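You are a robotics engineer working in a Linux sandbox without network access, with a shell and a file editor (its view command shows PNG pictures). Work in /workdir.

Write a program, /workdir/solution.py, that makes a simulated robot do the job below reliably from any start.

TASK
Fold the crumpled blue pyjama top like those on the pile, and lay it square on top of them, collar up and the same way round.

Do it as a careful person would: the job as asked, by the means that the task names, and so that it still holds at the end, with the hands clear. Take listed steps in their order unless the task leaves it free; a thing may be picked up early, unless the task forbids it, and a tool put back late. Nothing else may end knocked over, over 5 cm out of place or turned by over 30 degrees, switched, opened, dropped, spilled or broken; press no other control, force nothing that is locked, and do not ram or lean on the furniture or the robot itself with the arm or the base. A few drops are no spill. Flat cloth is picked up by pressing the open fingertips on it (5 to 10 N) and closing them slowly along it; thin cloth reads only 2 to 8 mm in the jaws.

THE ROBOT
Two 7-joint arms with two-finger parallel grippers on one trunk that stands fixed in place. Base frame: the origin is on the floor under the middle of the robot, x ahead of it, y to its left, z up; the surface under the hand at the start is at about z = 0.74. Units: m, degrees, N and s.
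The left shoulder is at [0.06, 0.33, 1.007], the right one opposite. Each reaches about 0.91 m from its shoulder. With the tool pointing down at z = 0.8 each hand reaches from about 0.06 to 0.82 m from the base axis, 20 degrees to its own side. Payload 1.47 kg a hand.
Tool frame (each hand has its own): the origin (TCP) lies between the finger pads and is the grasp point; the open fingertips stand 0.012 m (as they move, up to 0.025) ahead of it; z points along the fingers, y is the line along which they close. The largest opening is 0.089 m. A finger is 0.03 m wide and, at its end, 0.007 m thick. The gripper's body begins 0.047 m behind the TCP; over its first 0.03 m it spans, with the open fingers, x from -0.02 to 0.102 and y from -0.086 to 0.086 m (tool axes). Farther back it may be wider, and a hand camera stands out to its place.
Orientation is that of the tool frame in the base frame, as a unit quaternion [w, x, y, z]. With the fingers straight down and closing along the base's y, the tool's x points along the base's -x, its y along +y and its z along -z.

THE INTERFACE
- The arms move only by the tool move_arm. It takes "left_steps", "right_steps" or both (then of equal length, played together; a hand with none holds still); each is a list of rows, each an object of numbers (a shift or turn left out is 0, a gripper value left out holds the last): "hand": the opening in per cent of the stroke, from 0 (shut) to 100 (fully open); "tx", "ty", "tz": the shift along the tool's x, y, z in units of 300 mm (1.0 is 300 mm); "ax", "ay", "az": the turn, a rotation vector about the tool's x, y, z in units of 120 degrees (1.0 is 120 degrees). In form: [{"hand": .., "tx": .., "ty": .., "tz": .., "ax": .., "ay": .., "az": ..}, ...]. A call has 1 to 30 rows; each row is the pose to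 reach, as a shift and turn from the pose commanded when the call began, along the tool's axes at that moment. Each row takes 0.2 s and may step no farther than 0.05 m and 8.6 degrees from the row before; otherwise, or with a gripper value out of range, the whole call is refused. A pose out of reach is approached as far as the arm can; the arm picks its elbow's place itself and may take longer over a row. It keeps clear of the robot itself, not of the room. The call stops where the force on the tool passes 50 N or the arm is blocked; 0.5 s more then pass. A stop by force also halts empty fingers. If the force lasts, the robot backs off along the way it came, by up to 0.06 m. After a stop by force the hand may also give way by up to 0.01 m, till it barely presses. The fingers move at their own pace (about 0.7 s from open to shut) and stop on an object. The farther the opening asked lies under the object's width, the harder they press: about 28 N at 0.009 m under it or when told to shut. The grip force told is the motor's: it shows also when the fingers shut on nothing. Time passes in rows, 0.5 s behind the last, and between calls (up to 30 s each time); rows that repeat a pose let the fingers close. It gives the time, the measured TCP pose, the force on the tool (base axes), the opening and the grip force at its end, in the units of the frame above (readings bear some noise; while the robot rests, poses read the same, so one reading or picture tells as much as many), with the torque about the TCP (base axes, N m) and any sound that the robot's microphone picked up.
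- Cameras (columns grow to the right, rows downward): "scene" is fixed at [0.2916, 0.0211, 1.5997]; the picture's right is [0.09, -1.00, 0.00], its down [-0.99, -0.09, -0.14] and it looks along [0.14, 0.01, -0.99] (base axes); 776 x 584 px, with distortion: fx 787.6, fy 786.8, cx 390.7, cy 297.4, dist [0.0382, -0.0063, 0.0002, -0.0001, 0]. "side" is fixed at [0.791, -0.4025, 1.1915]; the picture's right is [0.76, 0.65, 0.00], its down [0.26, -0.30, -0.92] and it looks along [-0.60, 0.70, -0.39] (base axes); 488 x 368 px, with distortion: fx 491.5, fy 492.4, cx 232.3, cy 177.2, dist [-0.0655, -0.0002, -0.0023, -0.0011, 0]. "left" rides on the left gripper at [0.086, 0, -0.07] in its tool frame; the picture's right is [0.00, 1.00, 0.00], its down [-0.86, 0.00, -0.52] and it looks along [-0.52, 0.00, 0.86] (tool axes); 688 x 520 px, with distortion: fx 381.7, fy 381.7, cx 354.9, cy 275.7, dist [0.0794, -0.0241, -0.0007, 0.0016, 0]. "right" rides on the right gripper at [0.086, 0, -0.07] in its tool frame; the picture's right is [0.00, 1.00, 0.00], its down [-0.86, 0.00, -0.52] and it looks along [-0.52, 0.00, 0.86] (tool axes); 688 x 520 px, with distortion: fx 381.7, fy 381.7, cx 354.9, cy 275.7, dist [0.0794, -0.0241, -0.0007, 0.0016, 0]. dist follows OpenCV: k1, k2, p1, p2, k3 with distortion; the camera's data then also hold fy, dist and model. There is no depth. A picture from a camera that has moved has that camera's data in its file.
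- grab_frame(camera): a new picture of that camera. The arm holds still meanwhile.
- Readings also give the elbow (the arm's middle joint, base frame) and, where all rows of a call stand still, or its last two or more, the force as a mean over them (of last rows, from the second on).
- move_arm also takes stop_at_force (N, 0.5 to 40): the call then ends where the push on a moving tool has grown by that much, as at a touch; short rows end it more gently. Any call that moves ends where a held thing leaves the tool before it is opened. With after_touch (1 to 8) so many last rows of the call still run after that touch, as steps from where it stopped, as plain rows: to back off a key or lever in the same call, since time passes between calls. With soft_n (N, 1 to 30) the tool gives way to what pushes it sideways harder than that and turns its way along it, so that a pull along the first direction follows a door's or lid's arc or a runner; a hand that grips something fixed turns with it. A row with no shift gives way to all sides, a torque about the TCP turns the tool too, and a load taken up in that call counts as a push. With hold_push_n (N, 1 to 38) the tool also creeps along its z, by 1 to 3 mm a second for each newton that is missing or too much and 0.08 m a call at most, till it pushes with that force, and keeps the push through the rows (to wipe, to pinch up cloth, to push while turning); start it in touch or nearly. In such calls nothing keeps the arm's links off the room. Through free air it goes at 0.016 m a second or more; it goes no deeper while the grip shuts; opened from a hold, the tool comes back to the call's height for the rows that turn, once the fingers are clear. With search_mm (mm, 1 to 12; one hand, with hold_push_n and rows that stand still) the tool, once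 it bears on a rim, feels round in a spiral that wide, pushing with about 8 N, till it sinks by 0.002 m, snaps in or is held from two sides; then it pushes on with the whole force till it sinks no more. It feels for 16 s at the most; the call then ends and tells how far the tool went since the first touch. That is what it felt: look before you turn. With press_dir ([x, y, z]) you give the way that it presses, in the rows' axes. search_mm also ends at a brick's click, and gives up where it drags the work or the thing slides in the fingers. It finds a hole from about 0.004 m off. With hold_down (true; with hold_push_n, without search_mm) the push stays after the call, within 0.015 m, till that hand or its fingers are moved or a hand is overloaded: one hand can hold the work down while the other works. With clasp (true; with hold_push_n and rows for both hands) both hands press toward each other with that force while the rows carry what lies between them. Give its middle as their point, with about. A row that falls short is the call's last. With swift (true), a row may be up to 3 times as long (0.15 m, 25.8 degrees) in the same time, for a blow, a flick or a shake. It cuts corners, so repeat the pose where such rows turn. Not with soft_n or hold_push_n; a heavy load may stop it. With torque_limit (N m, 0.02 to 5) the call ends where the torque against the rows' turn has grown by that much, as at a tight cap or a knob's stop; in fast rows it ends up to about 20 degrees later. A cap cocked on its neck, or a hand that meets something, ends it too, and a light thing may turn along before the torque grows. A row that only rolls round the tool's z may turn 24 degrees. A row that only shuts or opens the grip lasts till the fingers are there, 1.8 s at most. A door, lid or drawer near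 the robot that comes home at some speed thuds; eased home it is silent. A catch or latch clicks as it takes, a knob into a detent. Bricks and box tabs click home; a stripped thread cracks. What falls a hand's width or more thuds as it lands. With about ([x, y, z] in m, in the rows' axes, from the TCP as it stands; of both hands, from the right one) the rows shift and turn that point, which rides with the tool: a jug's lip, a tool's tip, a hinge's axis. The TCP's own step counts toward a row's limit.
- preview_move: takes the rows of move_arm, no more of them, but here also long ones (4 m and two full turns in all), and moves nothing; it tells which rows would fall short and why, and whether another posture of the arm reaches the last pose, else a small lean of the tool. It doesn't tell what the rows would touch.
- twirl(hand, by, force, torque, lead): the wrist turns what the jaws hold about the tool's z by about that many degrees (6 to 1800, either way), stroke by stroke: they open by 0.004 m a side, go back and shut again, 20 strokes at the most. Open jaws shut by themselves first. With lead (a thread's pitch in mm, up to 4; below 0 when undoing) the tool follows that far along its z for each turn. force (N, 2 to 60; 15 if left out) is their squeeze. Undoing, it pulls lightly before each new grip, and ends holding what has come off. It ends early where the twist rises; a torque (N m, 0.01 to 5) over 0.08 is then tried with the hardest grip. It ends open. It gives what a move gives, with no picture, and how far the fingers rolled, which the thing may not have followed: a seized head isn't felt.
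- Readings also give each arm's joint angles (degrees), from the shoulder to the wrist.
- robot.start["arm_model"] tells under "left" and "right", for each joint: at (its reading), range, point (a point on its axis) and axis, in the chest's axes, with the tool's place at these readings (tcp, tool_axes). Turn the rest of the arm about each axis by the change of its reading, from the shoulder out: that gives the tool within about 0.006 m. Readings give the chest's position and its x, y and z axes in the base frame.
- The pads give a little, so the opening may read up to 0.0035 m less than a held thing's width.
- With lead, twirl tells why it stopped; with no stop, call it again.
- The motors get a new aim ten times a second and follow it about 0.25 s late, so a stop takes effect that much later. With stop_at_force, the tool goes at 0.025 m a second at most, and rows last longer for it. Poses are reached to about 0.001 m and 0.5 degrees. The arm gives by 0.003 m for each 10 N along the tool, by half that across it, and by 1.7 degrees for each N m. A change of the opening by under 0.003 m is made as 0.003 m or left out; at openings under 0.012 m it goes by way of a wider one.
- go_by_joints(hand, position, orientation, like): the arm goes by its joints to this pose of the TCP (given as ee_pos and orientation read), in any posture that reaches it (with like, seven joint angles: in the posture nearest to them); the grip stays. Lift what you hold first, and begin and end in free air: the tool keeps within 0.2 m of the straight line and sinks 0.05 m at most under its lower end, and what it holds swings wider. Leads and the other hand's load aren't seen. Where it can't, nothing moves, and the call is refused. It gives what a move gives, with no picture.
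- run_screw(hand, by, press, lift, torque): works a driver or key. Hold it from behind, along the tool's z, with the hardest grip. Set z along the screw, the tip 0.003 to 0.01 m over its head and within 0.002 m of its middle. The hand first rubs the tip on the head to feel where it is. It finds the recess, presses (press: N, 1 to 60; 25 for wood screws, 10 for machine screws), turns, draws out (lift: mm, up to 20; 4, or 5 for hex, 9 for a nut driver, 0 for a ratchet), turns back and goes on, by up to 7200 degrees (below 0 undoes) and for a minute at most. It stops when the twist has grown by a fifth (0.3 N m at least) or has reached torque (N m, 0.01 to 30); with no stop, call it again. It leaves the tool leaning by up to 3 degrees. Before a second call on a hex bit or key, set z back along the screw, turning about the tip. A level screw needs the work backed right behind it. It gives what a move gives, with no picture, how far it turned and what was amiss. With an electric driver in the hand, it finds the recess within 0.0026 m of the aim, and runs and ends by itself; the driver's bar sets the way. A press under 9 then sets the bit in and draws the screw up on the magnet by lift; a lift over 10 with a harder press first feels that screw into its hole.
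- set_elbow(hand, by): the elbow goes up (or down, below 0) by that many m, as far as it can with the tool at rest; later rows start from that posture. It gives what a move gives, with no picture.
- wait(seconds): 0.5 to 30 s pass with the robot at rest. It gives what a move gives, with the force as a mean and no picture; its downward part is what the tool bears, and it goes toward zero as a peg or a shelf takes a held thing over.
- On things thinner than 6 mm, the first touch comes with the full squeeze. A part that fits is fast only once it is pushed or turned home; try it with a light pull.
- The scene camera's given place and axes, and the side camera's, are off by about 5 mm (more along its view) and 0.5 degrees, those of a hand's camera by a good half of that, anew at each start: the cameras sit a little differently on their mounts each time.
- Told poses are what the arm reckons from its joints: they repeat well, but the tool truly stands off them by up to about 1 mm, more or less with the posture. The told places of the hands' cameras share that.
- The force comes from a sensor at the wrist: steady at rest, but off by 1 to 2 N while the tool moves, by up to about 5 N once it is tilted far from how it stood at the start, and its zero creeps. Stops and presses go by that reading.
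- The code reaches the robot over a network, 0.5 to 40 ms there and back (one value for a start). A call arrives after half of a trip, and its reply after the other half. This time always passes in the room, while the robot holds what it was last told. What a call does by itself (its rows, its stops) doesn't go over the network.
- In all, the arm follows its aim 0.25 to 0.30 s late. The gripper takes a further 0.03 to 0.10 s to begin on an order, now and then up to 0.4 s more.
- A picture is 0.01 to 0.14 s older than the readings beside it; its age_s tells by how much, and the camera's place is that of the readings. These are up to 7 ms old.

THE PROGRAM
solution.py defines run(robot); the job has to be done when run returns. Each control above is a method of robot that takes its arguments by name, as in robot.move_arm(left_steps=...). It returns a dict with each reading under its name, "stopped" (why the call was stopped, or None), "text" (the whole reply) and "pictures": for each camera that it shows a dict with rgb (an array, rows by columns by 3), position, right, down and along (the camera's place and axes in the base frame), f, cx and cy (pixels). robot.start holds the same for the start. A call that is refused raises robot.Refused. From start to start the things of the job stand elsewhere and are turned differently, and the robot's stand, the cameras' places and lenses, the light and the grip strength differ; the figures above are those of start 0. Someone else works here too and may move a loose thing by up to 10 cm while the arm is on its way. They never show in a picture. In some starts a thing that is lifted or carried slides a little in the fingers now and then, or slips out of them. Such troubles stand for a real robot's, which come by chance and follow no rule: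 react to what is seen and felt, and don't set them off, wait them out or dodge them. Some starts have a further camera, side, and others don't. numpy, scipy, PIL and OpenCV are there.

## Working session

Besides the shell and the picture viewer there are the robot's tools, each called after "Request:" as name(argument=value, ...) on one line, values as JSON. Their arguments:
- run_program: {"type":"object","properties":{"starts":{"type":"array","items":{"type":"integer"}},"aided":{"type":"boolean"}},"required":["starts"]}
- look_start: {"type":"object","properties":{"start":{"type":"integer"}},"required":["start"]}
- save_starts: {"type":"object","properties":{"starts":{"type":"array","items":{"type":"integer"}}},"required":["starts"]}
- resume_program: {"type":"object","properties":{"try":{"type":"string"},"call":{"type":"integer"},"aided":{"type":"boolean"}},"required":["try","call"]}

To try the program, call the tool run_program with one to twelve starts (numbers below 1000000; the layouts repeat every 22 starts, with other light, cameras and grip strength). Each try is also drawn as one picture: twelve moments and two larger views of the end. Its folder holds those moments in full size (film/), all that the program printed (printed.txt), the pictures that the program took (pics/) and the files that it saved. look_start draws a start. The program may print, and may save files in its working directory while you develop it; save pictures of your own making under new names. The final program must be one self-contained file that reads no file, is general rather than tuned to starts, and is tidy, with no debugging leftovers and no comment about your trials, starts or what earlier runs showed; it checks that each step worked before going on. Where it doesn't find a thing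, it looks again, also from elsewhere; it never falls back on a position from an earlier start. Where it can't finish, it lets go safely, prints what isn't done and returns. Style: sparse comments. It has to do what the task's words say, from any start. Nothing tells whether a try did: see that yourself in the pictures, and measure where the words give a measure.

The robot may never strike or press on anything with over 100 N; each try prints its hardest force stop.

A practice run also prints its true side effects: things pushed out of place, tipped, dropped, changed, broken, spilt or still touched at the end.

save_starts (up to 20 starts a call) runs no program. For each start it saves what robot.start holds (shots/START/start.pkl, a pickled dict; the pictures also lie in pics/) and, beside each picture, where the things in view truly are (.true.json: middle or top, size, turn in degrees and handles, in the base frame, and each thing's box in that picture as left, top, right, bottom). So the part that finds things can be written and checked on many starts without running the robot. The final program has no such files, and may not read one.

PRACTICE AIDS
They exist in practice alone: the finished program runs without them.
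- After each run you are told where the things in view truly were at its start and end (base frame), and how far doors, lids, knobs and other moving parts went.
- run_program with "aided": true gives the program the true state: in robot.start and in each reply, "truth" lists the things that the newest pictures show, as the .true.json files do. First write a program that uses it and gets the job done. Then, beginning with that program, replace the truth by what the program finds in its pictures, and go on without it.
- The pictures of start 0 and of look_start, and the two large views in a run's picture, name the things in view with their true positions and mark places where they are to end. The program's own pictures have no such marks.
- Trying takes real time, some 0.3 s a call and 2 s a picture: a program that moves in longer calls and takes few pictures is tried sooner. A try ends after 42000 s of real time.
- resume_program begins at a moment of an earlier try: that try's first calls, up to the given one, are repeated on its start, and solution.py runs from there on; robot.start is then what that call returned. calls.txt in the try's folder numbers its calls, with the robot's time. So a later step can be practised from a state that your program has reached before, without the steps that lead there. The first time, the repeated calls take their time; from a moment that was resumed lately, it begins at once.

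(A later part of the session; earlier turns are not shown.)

```bash
cd /workdir && cat src/e_eyes.py src/h_fold.py src/j_job.py
```

```text
# ---------------------------------------------------------------- looking and feeling

SIZE_MARGIN = np.array([0.012, 0.008])
PILE_ROOM = 0.046
SHARP_EDGE = 0.05


class Bench:
    """What is known of the table and the pile."""

    def __init__(self, robot, arms):
        self.robot, self.arms = robot, arms
        self.height = TABLE_HEIGHT
        self.pile_height = TABLE_HEIGHT + 0.04
        self.edge = 0.0
        self.sides = (-1.0, 1.0)
        self.pile = self.pile_mask = self.pile_shift = self.middle = self.workplace = None
        self.surface = np.ones((len(MAP_X), len(MAP_Y)), bool)
        self.roomy = self.clear = self.off_pile = None

    def viewpoint(self, hand, target, aside, height=0.6):
        """The pose from which the hand's camera sees the target above the fingers."""
        shoulder = self.arms.shoulder[hand]
        y = np.clip(target[1] + aside, shoulder[1] - 0.4, shoulder[1] + 0.4)
        x = np.clip(target[0] - height / 5, 0.43, 0.56 + (0.6 - height) / 2)
        pose = np.array([x, y, self.height + height, 0, 19 + math.degrees(math.atan2(target[0] - x, height)), 0])
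        pose[:3] -= tool_axes(pose)[0] @ HAND_CAMERA
        return pose

    def shoot(self, poses):
        for hand, pose in poses.items():
            if self.arms.wound_up(hand) or abs(self.arms.state[hand + '_joint angles'][6]) > 165:
                self.arms.unwind(hand, self.arms.parked(hand))
        self.arms.travel({hand: [pose] for hand, pose in poses.items()}, STROKE)
        return [self.robot.grab_frame(camera=hand)['pictures'][hand] for hand in poses]

    def overview(self, target, spread=0.135):
        poses = {h: self.viewpoint(h, target, SIDE[h] * spread) for h in HANDS}
        return self.shoot(poses)

    def silhouette(self, pictures, measure, z):
        """The patch of a colour, and a place at its rim that no picture shows."""
        view = Map(pictures, z)
        mask = view.patch(measure, self.surface, self.edge)
        if mask.sum() * CELL ** 2 < 0.008:
            return view, None, None
        hidden = np.argwhere(grown(mask, 0.006) & ~view.seen)
        return view, Blob(mask, self.edge), from_cells(hidden[len(hidden) // 2][::-1]) if len(hidden) else None

    def find(self, pictures, measure, z, name):
        """Look from further places till the patch is seen whole."""
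        pictures = list(pictures)
        sweep = [(x, y) for y in (0.0, -0.45, 0.45) for x in (0.4, 0.75)]
        for tries in range(len(sweep) + 3):
            view, blob, hidden = self.silhouette(pictures, measure, z)
            if blob and (hidden is None or tries >= 3 + 6 - len(sweep)):
                return view, blob
            if not blob and not sweep:
                break
            pictures += self.overview(hidden if blob else sweep.pop(0))
        raise GiveUp(f'the {name} was not found')

    def survey(self):
        y = np.mean([self.arms.pose(h)[1] for h in HANDS])
        for hand in HANDS:
            self.arms.unwind(hand, self.viewpoint(hand, (0.72, y), SIDE[hand] * 0.2))
        pictures = self.overview((0.72, y), 0.2) + self.overview((0.32, y), 0.2)
        view, heap = self.find(pictures, blueness, self.height + 0.01, 'blue top')
        view, green = self.find(view.pictures, greenness, self.pile_height, 'pile')
        view = Map(view.pictures, self.height)
        known = grown(heap.mask, 0.035) | grown(green.mask, 0.045)
        even = grown(grown(view.layer(plain) > 0.5, 0.002), -0.002)
        patches = ndimage.label(grown(even & ~known, -0.01))[0]
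        touching = np.bincount(patches[grown(known, 0.02)])
        touching[0] = 0
        table = grown(np.isin(patches, np.flatnonzero(touching > 0.2 * touching.max())), 0.01)
        columns = table[:, table.any(0) & ~grown(known, 0.01).any(0)]
        self.edge = np.median(MAP_X[columns.argmax(0)]) - 0.005
        doubtful = grown(grown(~(table | known | (MAP_X < self.edge + 0.02)[:, None]), -0.014), 0.014)
        self.surface = ~ndimage.binary_propagation(doubtful & (view.layer(contrast) > SHARP_EDGE), mask=doubtful)
        self.roomy = signed_distance(self.surface)
        self.sides = MAP_Y[table.any(0)][[0, -1]]
        for hand, side in zip(HANDS, self.sides[::-1]):
            self.arms.elbow_room[hand] = max(ELBOW_ROOM, SIDE[hand] * (side - self.arms.shoulder[hand][1]))
        self.note_pile(green.mask)
        self.middle = heap.centre
        self.feel_table(heap)
        self.feel_pile(green.centre)

    def note_pile(self, mask):
        self.pile_mask, self.off_pile = mask, signed_distance(mask)
        self.clear = signed_distance(self.surface & ~grown(mask, 0.02))
        line = np.c_[np.full(len(MAP_Y), max(self.edge + 0.2, 0.5)), MAP_Y]
        cramped = excess(sample(self.clear, line) + 0.22, 0.05) + self.off_table_sides(line)
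        self.workplace = line[np.argmin(cramped + (MAP_Y / 0.3) ** 2)]

    def off_table_sides(self, points):
        """A cost of having a raised hand near the table's ends, beyond which nothing is known."""
        return excess(np.maximum(self.sides[0] - points[..., 1], points[..., 1] - self.sides[1]) + 0.3, 0.06)

    def crease_strain(self, corners):
        """A cost of having the folded top's crease between these corners, where a finger has to get under it."""
        return (excess(sample(self.clear, corners) + 0.045, 0.012) + excess(self.edge + 0.04 - corners[..., 0], 0.01)).max(0)

    def pile_strain(self, points):
        """A cost of pinching right beside the pile."""
        return excess(PILE_ROOM + 0.02 - sample(self.off_pile, points), 0.01).max(0)

    def lane_strain(self, corners):
        """A cost of having the folded top where the pile has yet to be slid."""
        passing = [sample(self.off_pile, corners - s * across(self.pile.axis)) for s in np.linspace(0, self.pile_shift, 5)]
        return excess(0.06 - np.min(passing, (0, 1)), 0.012) * bool(self.pile_shift)

    def floor(self, point, doubt=0.0):
        """The height of the surface under a point; within `doubt` of the pile it is the pile's."""
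        return self.pile_height if sample(self.off_pile, point[None])[0] < doubt else self.height

    def nearest_hand(self, point):
        return min(HANDS, key=lambda h: length(point - self.arms.shoulder[h][:2]))

    def alone(self, hand):
        """Get the other hand out of the way."""
        other, = set(HANDS) - {hand}
        self.arms.travel({other: [self.arms.parked(other)]})

    def touch(self, point, top):
        """The height of the surface at a point, felt from above."""
        hand = self.nearest_hand(point)
        self.alone(hand)
        pose = self.arms.leaned(hand, np.r_[point, top, self.arms.bearing(hand, point), 0, 0])[0]
        self.arms.travel({hand: [shifted(pose, z=0.08), pose]}, 0.0)
        self.arms.play({hand: [shifted(pose, z=-d) for d in np.arange(0.003, 0.09, 0.003)]}, stop_at_force=2)
        felt, touched = self.arms.pose(hand), self.arms.state['stopped']
        self.arms.move({hand: [shifted(felt, z=0.12)]}, STROKE)
        if not touched:
            raise GiveUp('the surface was not felt')
        return felt[2] - overhang(felt, 0.0)

    def feel_table(self, heap):
        ring = heap.centre + way(np.arange(0, 360, 15)) * (length(heap.outline - heap.centre).max() + 0.05)
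        ring = ring[(sample(self.clear, ring) < -0.04) & (ring[:, 0] > self.edge + 0.05)]
        if len(ring):
            spot = min(ring, key=lambda p: self.arms.strain(self.nearest_hand(p), p))
            felt = self.touch(spot, self.height + 0.03)
            if abs(felt - self.height) < 0.015:
                self.height = felt

    def feel_pile(self, near):
        for _ in range(3):
            self.measure_pile(near)
            near = self.pile.centre
            felt = self.touch(near, self.height + 0.085)
            if felt > self.height + 0.015:
                self.pile_height = felt
                return
        raise GiveUp('the pile was not felt')

    def close_views(self, point, z):
        hand = self.nearest_hand(point)
        self.alone(hand)
        return [self.shoot({hand: self.viewpoint(hand, point, aside, 0.42 + z - self.height)})[0]
                for aside in (0.11, -0.11)]

    def measure_pile(self, near):
        view, green = self.find(self.close_views(near, self.pile_height), greenness, self.pile_height, 'pile')
        self.pile = Box(green, collar_way(green))
        self.note_pile(green.mask)

    def stack_middle(self, near, colour):
        return self.find(self.close_views(near, self.pile_height), colour, self.pile_height + 0.01, 'pile')[1].centre

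    def fold_size(self):
        """The length and width to fold to; the pile's rounded edges make it look a little smaller."""
        return np.array([self.pile.length, self.pile.width]) + SIZE_MARGIN

    def blue(self, pictures, z):
        view, blob = self.find(pictures, blueness, z, 'blue top')
        return view, blob.with_motif(np.where(view.seen, view.layer(print_warmth), -1))

    def look(self, thickness=0.006):
        """The blue top's silhouette."""
        target = (np.clip(self.middle[0], self.edge + 0.22, self.edge + 0.3), self.middle[1])
        view, blob = self.blue(self.overview(target), self.height + thickness)
        self.middle = blob.centre
        green = Map(view.pictures, self.pile_height).patch(greenness, self.surface, self.edge)
        if green.sum() > 0.8 * self.pile_mask.sum():
            self.note_pile(green)
        return blob

    def look_closely(self, axis):
        """The folded top's rectangle, on the table or on the pile."""
        z = self.floor(self.middle, 0.03) + 0.012
        view, blob = self.blue(self.close_views(self.middle, z), z)
        if self.floor(blob.centre, 0.03) != self.floor(self.middle, 0.03):
            view, blob = self.blue(view.pictures, self.floor(blob.centre, 0.03) + 0.012)
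        self.middle = blob.centre
        green = Map(view.pictures, self.pile_height).layer(greenness) > 0
        stray = largest(grown(green & (self.off_pile > 0.012) & (self.off_pile < 0.12), -0.002))
        if stray.sum() * CELL ** 2 > 5e-4 and self.floor(blob.centre, 0.03) > self.height:
            self.note_pile(self.pile_mask | grown(stray, 0.016))
            raise Trouble('the pile has been moved')
        return Box(blob, axis)

# ---------------------------------------------------------------- folding

SIDE_BULGE, END_BULGE = 0.009, 0.004
TAPER = np.array([-0.025, -0.008])


class Folder:
    """Folds the flat top: both sides in, then the hem up."""

    def __init__(self, bench, hands):
        self.bench, self.hands = bench, hands

    def flap_spots(self, fit, origin, normal, least):
        """Spots at the cuff and the hem corner of a side, as far as they still lie beyond the crease."""
        blob, lengthwise = fit.blob, way(fit.turn + 90)
        beyond, along = (blob.outline - origin) @ normal, fit.own(blob.outline)[:, 1]
        spots = []
        sleeve, hem = (beyond > least) & (along > 0), (beyond > least) & (along < -0.08)
        if sleeve.any():
            tip = blob.outline[sleeve][np.argmax((beyond + 0.15 * along)[sleeve])]
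            spots.append(spot_inside(blob, tip, unit(-normal - 0.4 * lengthwise), normal, care=0.6))
        if hem.any():
            tip = blob.outline[hem][np.argmax((beyond - 0.7 * along)[hem])]
            spots.append(spot_inside(blob, tip + 0.018 * lengthwise, -normal, inset=EDGE_INSET, care=0.6))
        return spots

    def fold_side(self, fit, side, half_widths, height):
        """Fold one side over, with both hands or corner by corner; the half widths are those at hem and shoulder."""
        for tries in range(5):
            origin, upper = fit.place(np.c_[side * half_widths, [HEM_LINE, COLLAR_LINE]])
            normal = -side * across(unit(upper - origin))
            spots = self.flap_spots(fit, origin, normal, 0.03 if tries else 0.02)
            if not spots:
                return fit
            plans = (self.hands.plan_fold(some, origin + SIDE_BULGE * normal, normal, height)
                     for some in [spots] + [[spot] for spot in spots])
            plan = next((plan for plan in plans if plan and (plan.cost < 7 or len(plan.spots) == 1)), None)
            if not plan:
                raise Trouble('a side is out of reach')
            self.hands.attempt(self.hands.fold, plan)
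            fit = fit.followed(self.bench.look(0.008), origin, normal)
            if fit.error > 0.7:
                raise Trouble('the top has lost its shape')
        raise Trouble('a side does not stay folded')

    def fold_sides(self, fit):
        """Fold both sides in, a little farther at the hem so that the lower half will lie hidden."""
        half_widths = (self.bench.fold_size()[1] + TAPER) / 2
        side = 1 if way(fit.turn)[0] < 0 else -1
        fit = self.fold_side(fit, side, half_widths, 0.012)
        crease, _ = fit.blob.edge(fit.place([0, 0.09]), side * way(fit.turn), 0.16)
        short = np.clip(np.interp(0.09, [HEM_LINE, COLLAR_LINE], half_widths) - abs(fit.own(crease)[0]), -0.02, 0.02)
        fit = self.fold_side(fit, -side, half_widths + 0.7 * short, 0.017)
        return Box(fit.blob, way(fit.turn + 90))

    def plan_half(self, hem, axis, width, crease):
        """Both hands turn the hem up, after drawing the strip hemward if they couldn't reach the collar else."""
        spots = [Spot(hem + EDGE_INSET * axis + aside * across(axis), axis, axis, care=2.0, thickness=0.008)
                 for aside in (width / 2 - 0.017, 0.017 - width / 2)]
        plans = []
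        for pull in PULLS:
            corners = crease - pull * axis + np.outer([0.09, -0.09], across(axis))
            plan = self.hands.plan_fold(spots, crease, -axis, 0.024, pull)
            if plan and sample(self.bench.clear, corners).max() < 0 and corners[:, 0].min() > self.bench.edge + 0.02:
                in_lane = min(self.bench.lane_strain(np.vstack([corners, corners + 0.21 * axis])), TURNING_COST)
                plans.append(plan._replace(cost=plan.cost + pulling(pull) + self.bench.crease_strain(corners) + in_lane))
        return min(plans, key=lambda plan: plan.cost, default=None)

    def foldable(self, fit):
        return self.plan_half(fit.place([0, HEM_LINE]), way(fit.turn + 90), self.bench.fold_size()[1] + TAPER[0],
                              fit.place([0, COLLAR_LINE + END_BULGE - self.bench.fold_size()[0]])) is not None

    def check_strip(self, strip):
        sides = [strip.blob.edge(strip.place(0.1), s * across(strip.axis), 0.14)[0] for s in (1, -1)]
        misfit = max(abs(length(sides[0] - sides[1]) + 0.007 - self.bench.fold_size()[1]) / 0.02, strip.spill / 0.024,
                     abs(strip.length - COLLAR_LINE + HEM_LINE) / 0.06, (1 - strip.fill) / 0.13)
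        if misfit > self.hands.leeway() and self.hands.can_start_anew():
            raise Trouble('the sides are not folded to the width of the pile')

    def fold_in_half(self, strip):
        for _ in range(3):
            self.check_strip(strip)
            upper = max(self.bench.fold_size()[0], strip.length / 2 + 0.015) - END_BULGE
            (left, _), (right, _) = (strip.blob.edge(strip.place(0.04 - strip.length / 2), s * across(strip.axis), 0.05)
                                     for s in (1, -1))
            hem = strip.place(-strip.length / 2, strip.own((left + right) / 2)[1])
            plan = self.plan_half(hem, strip.axis, length(left - right), strip.place(strip.length / 2 - upper))
            if not plan:
                raise Trouble('the hem is out of reach')
            self.hands.attempt(self.hands.fold, plan)
            strip = Box(self.bench.look(0.014), strip.axis)
            if strip.length < 0.3:
                return strip
        raise Trouble('the hem does not stay folded')


# ---------------------------------------------------------------- the job

class Job:
    def __init__(self, robot):
        self.arms = Arms(robot)
        self.bench = Bench(robot, self.arms)
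        self.hands = Hands(self.arms, self.bench)
        self.spreader = Spreader(self.arms, self.bench, self.hands)
        self.folder = Folder(self.bench, self.hands)
        self.stacker = Stacker(self.arms, self.bench, self.hands)

    def fold_and_stack(self):
        for _ in range(8):
            try:
                if self.bench.pile_shift is None:
                    self.bench.survey()
                    self.bench.pile_shift = self.stacker.needed_shift()
                flat = self.spreader.spread(self.folder.foldable)
                return self.stacker.stack(self.folder.fold_in_half(self.folder.fold_sides(flat)))
            except Trouble as trouble:
                reason = trouble
                self.hands.set_down()
            if not self.hands.can_start_anew():
                break
        raise GiveUp(reason)


def run(robot):
    job = Job(robot)
    for part, undone in ((job.fold_and_stack, 'The top is not folded and stacked:'),
                         (job.stacker.return_pile, 'The pile is not back in its place:')):
        try:
            part()
        except (GiveUp, Trouble, robot.Refused) as reason:
            job.hands.set_down()
            print(undone, reason)
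```

```bash
cd /workdir && cat src/f_hands.py
```

```text
# ---------------------------------------------------------------- handling cloth

OPENING, LET_GO = 0.034, 0.024
PRESS = 7.5
LAST_FRESH_START, MOST_PINCHES = 36, 50
HOVER, LAY_RUN = 0.11, 0.07
FOLD_ROLL, LAY_ROLL = 40, 30
TURNS = np.arange(0, 360, 10)
HAND_CORNERS = np.array([[0, 0.066, -0.072], [0, -0.066, -0.072], [0.1, 0, -0.072],
                         [0, 0.032, -0.03], [0, -0.032, -0.03]])
LONG_LIFT = ((0.03, 0.03, 0.2, 0.2), (0.25, 0.25, 0.65, 0.65), (0.6, 0.6, 0.95, 0.95), (1, 1, 1, 1))
SHORT_LIFT = ((0, 0, 0, 0.3), (0.03, 0.03, 0, 1), (0.2, 0.45, 0.2, 1), (0.55, 0.85, 0.55, 1), (1, 1, 1, 1))
WITHDRAWAL = [(0, 0), (0, 0), (0.018, 0.009), (0.04, 0.026), (0.055, 0.06), (0.06, 0.1)]

Plan = collections.namedtuple('Plan', 'cost spots poses keys ends onward centre')


@dataclasses.dataclass
class Spot:
    """A place to pinch, with the way into the cloth and the line along which the jaws should close."""
    point: np.ndarray
    inward: np.ndarray
    closing: np.ndarray
    care: float = 0.3
    thickness: float = 0.005
    opening: float = OPENING
    roll: float = 0.0
    lean: tuple = (0.0, 0.0)
    on_pile: bool = False

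    def shut(self, pose):
        """The pose after a pinch in which the inner finger has stayed in its place."""
        jaws = tool_axes(pose)[0, :2, 1]
        return shifted(pose, jaws * np.clip(1.4 * jaws @ self.inward, -1, 1) * self.opening / 2)

    def deeper(self, by):
        return dataclasses.replace(self, point=self.point + by * self.inward)


@dataclasses.dataclass
class Hang:
    """Cloth on the hands: the held points, the outline and the way up, all in the cloth's own axes."""
    held: np.ndarray
    shape: np.ndarray
    upward: np.ndarray

    def depths(self):
        return self.held @ self.upward - (self.shape @ self.upward).min()

    def flipped(self):
        return Hang(*(part * [-1, 1] for part in (self.held, self.shape, self.upward)))


class Placements:
    """The ways in which cloth can lie on the free table; a call takes points of its own axes to each of them."""

    def __init__(self, bench):
        grid = np.meshgrid(np.arange(bench.edge + 0.08, 0.8, 0.015), np.arange(-0.4, 0.45, 0.02))
        places = np.stack(grid, -1).reshape(-1, 2)
        places = places[sample(bench.clear, places) < -0.07]
        self.centre, self.turn = np.repeat(places, len(TURNS), 0), np.tile(TURNS, len(places))

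    def __call__(self, points):
        return self.centre + turned(np.atleast_2d(points)[:, None], self.turn)


def twisting(degrees):
    return (wrap(degrees) / 110) ** 4


def wrench(plan):
    """By how many degrees the line between the hands comes to turn in the fingers."""
    path = {h: np.vstack([plan.poses[h], plan.keys[h], plan.ends[h]]) for h in HANDS}
    line = unit(path['left'][:, :3] - path['right'][:, :3])
    held = np.array([np.einsum('nij,ni->nj', tool_axes(poses), line) for poses in path.values()])
    return np.degrees(np.arccos(np.clip(dot(held, held[:, :1]), -1, 1))).max()


class Hands:
    """Pinching, laying and folding."""

    def __init__(self, arms, bench):
        self.arms, self.bench = arms, bench
        self.holding, self.released, self.pinches = set(), [], 0
        self.misses = dict.fromkeys(HANDS, 0)

    def can_start_anew(self):
        return self.pinches < LAST_FRESH_START

    def leeway(self):
        """A factor on the limits of neatness that grows as the steps run out."""
        return np.interp(self.pinches, [14, LAST_FRESH_START], [1.0, 1.2])

    def just_held(self, point):
        return any(length(point - place) < 0.07 for place in self.released)

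    def over_pile(self, poses):
        """Whether the fingers and the gripper's body stay above the pile or well beside it."""
        corners = poses[:, None, :3] + np.einsum('nij,kj->nki', tool_axes(poses), HAND_CORNERS)
        return all((sample(self.bench.off_pile, points[points[..., 2] < self.bench.pile_height + 0.006][:, :2]) > room).all()
                   for points, room in ((corners, 0.02), (poses[:, :3], PILE_ROOM)))

    def feasible(self, poses, keys):
        """Whether the hands can come down on the poses and then follow the keys."""
        over = {h: self.arms.leaned(h, shifted(p, z=HOVER))[0] for h, p in poses.items()}
        idle = {h: self.arms.parked(h) for h in HANDS if h not in poses}
        rows = self.arms.trace({h: [p, *keys[h]] for h, p in poses.items()}, over)
        return (self.arms.feasible(rows, idle) and all(map(self.over_pile, rows.values()))
                and self.arms.clearance({**idle, **self.hover(poses)}) > 0.008)

    def hover(self, poses):
        return self.arms.splayed({h: shifted(p, z=HOVER) for h, p in poses.items()})

    def floor(self, spot, doubt):
        return self.bench.pile_height if spot.on_pile else self.bench.floor(spot.point, doubt)

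    def choices(self, spots, goals, turn=0.0):
        return {h: self.arms.grip_choices(h, s, self.floor(s, 0.012) + 0.01, goals[h], turn) for h, s in spots.items()}

    def holds(self, hand):
        return self.arms.gap(hand) > 0.001

    def check_hold(self):
        if not all(self.holds(h) for h in self.holding):
            raise Trouble('the cloth is not in the fingers')

    def press_on(self, spots, poses):
        """Set the open fingertips on the spots, with a light push."""
        arms, resting = self.arms, {}
        for hand, pose in poses.items():
            spot = spots[hand]
            cloth = max(0.003, spot.thickness - spot.opening * abs(tool_axes(pose)[0, 2, 1]))
            resting[hand] = shifted(pose, z=self.floor(spot, 0.03) + cloth + overhang(pose, spot.opening) - pose[2])
        for hand in HANDS:
            if hand in poses:
                arms.straighten(hand)
            else:
                arms.travel({hand: [arms.parked(hand)]})
        arms.travel(self.hover(resting), spot.opening)
        for hand in poses:
            arms.straighten(hand)
        arms.move({h: [shifted(p, z=0.06)] for h, p in resting.items()})
        zero = {h: arms.force(h)[2] for h in poses}
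        arms.move({h: [shifted(p, z=0.008), p] for h, p in resting.items()})
        for _ in range(20):
            push = {h: arms.force(h)[2] - zero[h] for h in poses}
            if all(5 <= p <= 10 for p in push.values()):
                break
            arms.play({h: [shifted(arms.pose(h), z=-0.004 if p < 0.8 else (p - PRESS) * 0.0004)]
                       for h, p in push.items()})

    def pinch(self, spots, poses):
        if self.pinches == MOST_PINCHES:
            raise GiveUp('too many steps have failed')
        self.pinches += 1
        self.press_on(spots, poses)
        share, rows = np.array([0.25, 0.5, 0.75, 1, 1]), {}
        for hand, spot in spots.items():
            pose, gaps = self.arms.pose(hand), spot.opening * (1 - share)
            rows[hand] = pose + share[:, None] * (spot.shut(pose) - pose)
            rows[hand][:, 2] += [overhang(pose, max(gap, spot.thickness)) - overhang(pose, spot.opening) for gap in gaps]
        self.holding = set(poses)
        self.arms.play(rows, gaps)
        self.misses.update({h: 0 if self.holds(h) else self.misses[h] + 1 for h in poses})
        self.check_hold()

    def release(self, onward=np.zeros(2)):
        """Open a little and draw the fingers off the cloth, onward where the arms can."""
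        arms = self.arms
        poses, self.holding = {h: arms.pose(h) for h in self.holding}, set()
        self.released = [pose[:2] for pose in poses.values()]
        for share in (1, 0.5, 0):
            rows = {h: arms.leaned(h, [shifted(p, onward * share * far, z) for far, z in WITHDRAWAL])
                    for h, p in poses.items()}
            if arms.feasible(rows) and all(map(self.over_pile, rows.values())):
                break
        arms.play(rows, LET_GO + max(arms.gap(h) for h in poses) - 0.005)

    def set_down(self):
        """After a failed step: bring what is still held down on the free table and let go."""
        arms, bench = self.arms, self.bench
        try:
            for hand in [h for h in self.holding if not self.holds(h)]:
                self.holding.remove(hand)
                arms.move({hand: [shifted(arms.pose(hand), z=0.06)]}, 0.05)
                if self.holding and arms.pose(hand)[2] > bench.pile_height + 0.12:
                    arms.travel({hand: [arms.parked(hand)]})
            poses = {h: arms.pose(h) for h in self.holding}
            if poses and min(p[2] for p in poses.values()) > bench.pile_height + 0.06:
                middle = np.mean([p[:3] for p in poses.values()], 0)
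                over = bench.workplace - middle[:2]
                arms.move({h: [shifted(p, over), shifted(p, over, bench.height + 0.08 - middle[2])]
                           for h, p in poses.items()})
                bench.middle = bench.workplace
        except Trouble:
            pass
        if self.holding:
            with contextlib.suppress(Trouble):
                self.release()

    def attempt(self, step, plan):
        """Whether the step ran to its end; the hands are empty after it either way."""
        try:
            step(plan)
        except Trouble:
            self.set_down()
            return False
        return True

    def rolled(self, hand, pose, drag, roll):
        """The pose leaning back against the drag by about `roll`, with its sideways lean kept if the reach allows."""
        pitch, rolls = pose[4:] @ across(drag), np.arange(-40, 41, 5.0)
        poses = np.tile(pose, (len(rolls), 1))
        poses[:, 4:] = pitch * across(drag) - rolls[:, None] * drag
        poses = self.arms.leaned(hand, poses)
        return poses[np.argmin(((poses[:, 4:] @ across(drag) - pitch) / 10) ** 2 + ((poses[:, 4:] @ drag + roll) / 30) ** 2)]

    def let_go_pose(self, hand, pick, place, turn, drag, roll):
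        limits = self.arms.bearing(hand, place) + np.array([-1, 1]) * (YAW_RANGE - 10)
        pose = self.rolled(hand, np.r_[place, np.clip(pick[3] + turn, *limits), turned(pick[4:], turn)], drag, roll)
        return shifted(pose, z=overhang(pose, LET_GO))

    def top_pose(self, hand, end, drag, depth, floor, run):
        """The pose in which the cloth hangs free, before it is drawn out along `drag` to the end."""
        return self.rolled(hand, shifted(end, -drag * (depth + run), floor + depth + 0.035 - end[2]), drag, 0)

    def route(self, picks, tops, turn, stages):
        """Key poses from the pinch up to the free hang; a stage holds the shares of way, turn, lean and height."""
        before, after = (np.mean([p[:2] for p in poses.values()], 0) for poses in (picks, tops))
        keys = {}
        for hand, pick in picks.items():
            top, a = tops[hand], pick[:2] - before
            swing, keys[hand] = wrap(heading(top[:2] - after) - heading(a)), []
            for share, twist, lean, rise in stages:
                radius = max(length(a) - 0.006 * rise, 0)
                keys[hand].append(np.r_[
                    before + share * (after - before) + radius * way(heading(a) + twist * swing),
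                    pick[2:4] + [rise, twist] * (top[2:4] - pick[2:4]),
                    (1 - lean) * turned(pick[4:], twist * turn) + lean * turned(top[4:], (twist - 1) * turn)])
        return keys

    def moves(self, spots, places, turn, drag, depths, floor, run):
        """Pinch poses and paths that lay the spots at the places."""
        stages = SHORT_LIFT if max(depths.values()) < 0.25 else LONG_LIFT
        for cost, poses in self.arms.grips(self.choices(spots, places, turn)):
            picks = {h: spots[h].shut(p) for h, p in poses.items()}
            for roll in (LAY_ROLL, LAY_ROLL / 2, 0):
                ends = {h: self.let_go_pose(h, p, np.r_[places[h], floor + 0.007 + spots[h].thickness], turn, drag, roll)
                        for h, p in picks.items()}
                ends = {h: end[0] for h, end in self.arms.splayed(ends).items()}
                tops = {h: self.top_pose(h, end, drag, depths[h], floor, run) for h, end in ends.items()}
                keys = self.arms.splayed(self.route(picks, tops, turn, stages))
                if self.feasible(picks, {h: [*keys[h], ends[h], shifted(ends[h], z=0.09)] for h in keys}):
                    yield Plan(cost, spots, poses, keys, ends, drag, None)
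                    break

    def plan_move(self, spots, places, turn, drag, depths, floor, run=LAY_RUN):
        """The best of these moves, or None; a folded top must not be wrenched between the hands."""
        plans = self.moves(spots, places, turn, drag, depths, floor, run)
        if max(depths.values()) >= 0.25:
            return next(plans, None)
        return min((plan._replace(cost=plan.cost + (wrench(plan) / 12) ** 2) for plan in plans),
                   key=lambda plan: plan.cost, default=None)

    def lay_costs(self, hang, place):
        """For each order of the hands: what it costs to draw the hanging cloth out into each placement."""
        arms, bench = self.arms, self.bench
        rim, ends = place(np.vstack([hang.shape, resample(hang.shape, 0.07)])), place(hang.held)
        drag, high = turned(hang.upward, place.turn), bench.height + hang.depths().max()
        tops = ends - drag * (hang.depths()[:, None, None] + LAY_RUN)
        trail = np.vstack([rim - drag * LAY_RUN, rim])
        cost = (excess(sample(bench.clear, trail) + 0.015, 0.015).max(0) + bench.off_table_sides(tops).max(0)
                + excess(sample(bench.roomy, ends) + 0.1, 0.02).max(0)
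                + excess(bench.edge + 0.02 - rim[..., 0], 0.04).max(0)
                + (trail[..., 0].min(0) < bench.edge) * (drag[:, 1] / 0.3) ** 2
                + bench.pile_strain(np.vstack([ends, ends + 0.02 * drag]))
                + 50 * ((ends[..., 0] < bench.edge + 0.02) | (sample(bench.clear, ends) > -0.015)).any(0))
        if len(ends) == 1:
            return {(h,): cost + arms.strain(h, ends[0], bench.height) + 0.5 * arms.strain(h, tops[0], high)
                    + excess(bench.edge + 0.12 - tops[0][:, 0], 0.03) for h in HANDS}
        return {HANDS[::order]: cost + 0.5 * arms.pair_strain(*ends[::order], bench.height)
                + 0.3 * arms.pair_strain(*(ends[::order] + 0.05 * drag), bench.height).clip(0, 20)
                + 0.3 * arms.pair_strain(*tops[::order], high) for order in (1, -1)}

    def lay_plans(self, spots, place, hangs):
        """Ways to hang the cloth from the spots and lay it out, the best first.

        Each hang comes with what each placement costs later.
        """
        options, picks = [], np.array([spot.point for spot in spots])
        for hang, later in hangs:
            ends = place(hang.held)
            twist = wrap(heading(ends[0] - ends[-1]) - heading(picks[0] - picks[-1]))
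            for hands, cost in self.lay_costs(hang, place).items():
                cost = cost + later + twisting(twist) + (
                    self.arms.pair_strain(**dict(zip(hands, picks))) if len(hands) == 2 else self.arms.strain(*hands, *picks))
                for _ in range(8):
                    k = np.argmin(cost)
                    options.append((cost[k], hands, hang, k, twist[k]))
                    cost = np.where(length(ends - ends[:, k:k + 1]).max(0) < 0.035, np.inf, cost)
        for cost, hands, hang, k, twist in sorted(options, key=lambda option: option[0]):
            plan = cost < 200 and self.plan_move(
                dict(zip(hands, spots)), dict(zip(hands, place(hang.held)[:, k])), twist,
                turned(hang.upward, place.turn[k]), dict(zip(hands, hang.depths())), self.bench.height)
            if plan:
                yield plan._replace(cost=cost + 0.5 * plan.cost, centre=place(hang.shape.mean(0))[0, k])

    def plan_lay(self, spots, place, hangs):
        return next(self.lay_plans(spots, place, hangs), None)

    def stretch(self, ends):
        """Draw the hands apart till the cloth between them is taut; the ends are brought to that width."""
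        arms = self.arms

        def span(poses):
            return poses['left'][:3] - poses['right'][:3]

        def widened(poses, width):
            change = unit(span(poses)) * (width - length(span(poses))) / 2
            return {h: shifted(p, SIDE[h] * change[:2], SIDE[h] * change[2]) for h, p in poses.items()}

        slack = None
        while True:
            now = {h: arms.pose(h) for h in HANDS}
            width = length(span(now))
            pull = (arms.force('right') - arms.force('left')) @ unit(span(now)) / 2
            slack = min(pull, 0.2) if slack is None else slack
            wider, last = widened(now, width + 0.028), widened(ends, width + 0.028)
            if (pull > slack + 0.55 or width > 0.47 or not arms.feasible(arms.trace({h: [wider[h], last[h]] for h in HANDS}))
                    or not all(p[0] > self.bench.edge and self.over_pile(p[None]) for p in last.values())):
                return widened(ends, width - np.clip((pull - slack - 0.7) * 0.012, 0, 0.022))
            arms.move({h: [p] for h, p in wider.items()})
            self.check_hold()

    def carry(self, plan, taut=False):
        arms = self.arms
        self.pinch(plan.spots, plan.poses)
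        arms.move(plan.keys)
        self.check_hold()
        ends = self.stretch(plan.ends) if taut else plan.ends
        arms.move({h: [end] for h, end in ends.items()})
        self.check_hold()
        self.bench.middle = plan.centre
        self.release(plan.onward)

    def lay(self, plan):
        self.carry(plan, len(plan.ends) == 2)

    def arc(self, hand, pick, origin, normal, height, roll, pull):
        radius = max((pick[:2] - origin) @ normal - 0.015 * abs(way(pick[3]) @ normal), 0.036)
        place = np.r_[pick[:2] + (pull - 2 * radius) * normal, self.bench.height + height]
        end = self.let_go_pose(hand, pick, place, 0.0, -normal, roll)
        start, keys = np.r_[pick[:2], self.bench.height + 0.01, pick[3:]], []
        for angle in np.radians(np.arange(30, 181, 30)):
            key = start + (end - start) * angle / math.pi
            key[:2] = pick[:2] + normal * (pull - radius * (1 - math.cos(angle)))
            keys.append(shifted(key, z=min(0.75 * radius + 0.01, radius) * math.sin(angle)))
        return [shifted(keys[0], -pull * normal)] + keys if pull else keys

    def plan_fold(self, spots, origin, normal, height, pull=0.0):
        """Pinch poses and arcs that turn the flap on the normal's side over the line through the origin.

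        With `pull` the whole cloth is first drawn that far along the normal. A hand that has missed pinches deeper.
        """
        plans = []
        for hands in itertools.permutations(HANDS, len(spots)):
            taken = {h: spot.deeper(0.011 * min(self.misses[h], 2)) for h, spot in zip(hands, spots)}
            goals = {h: mirrored(s.point, normal, origin @ normal) + pull * normal for h, s in taken.items()}
            for (cost, poses), roll in itertools.product(self.arms.grips(self.choices(taken, goals), 10), (FOLD_ROLL, 0)):
                cost += 1.5 * (roll == 0)
                if any(plan.cost < cost for plan in plans):
                    continue
                picks = {h: taken[h].shut(p) for h, p in poses.items()}
                arcs = {h: self.arms.leaned(h, self.arc(h, p, origin, normal, height, roll, pull)) for h, p in picks.items()}
                keys = self.arms.splayed(arcs)
                if self.feasible(picks, {h: [*k, shifted(k[-1], z=0.09)] for h, k in keys.items()}):
                    cost += max(abs(keys[h] - arcs[h]).max() / 8 for h in keys) ** 2
                    cost += sum(self.arms.strain(h, goal, self.bench.height) for h, goal in goals.items()).clip(0, 8) / 2
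                    plans.append(Plan(cost, taken, poses, keys, None, -normal, None))
        return min(plans, key=lambda plan: plan.cost, default=None)

    def fold(self, plan):
        self.pinch(plan.spots, plan.poses)
        self.arms.move(plan.keys, step=0.035)
        self.check_hold()
        self.release(plan.onward)
```

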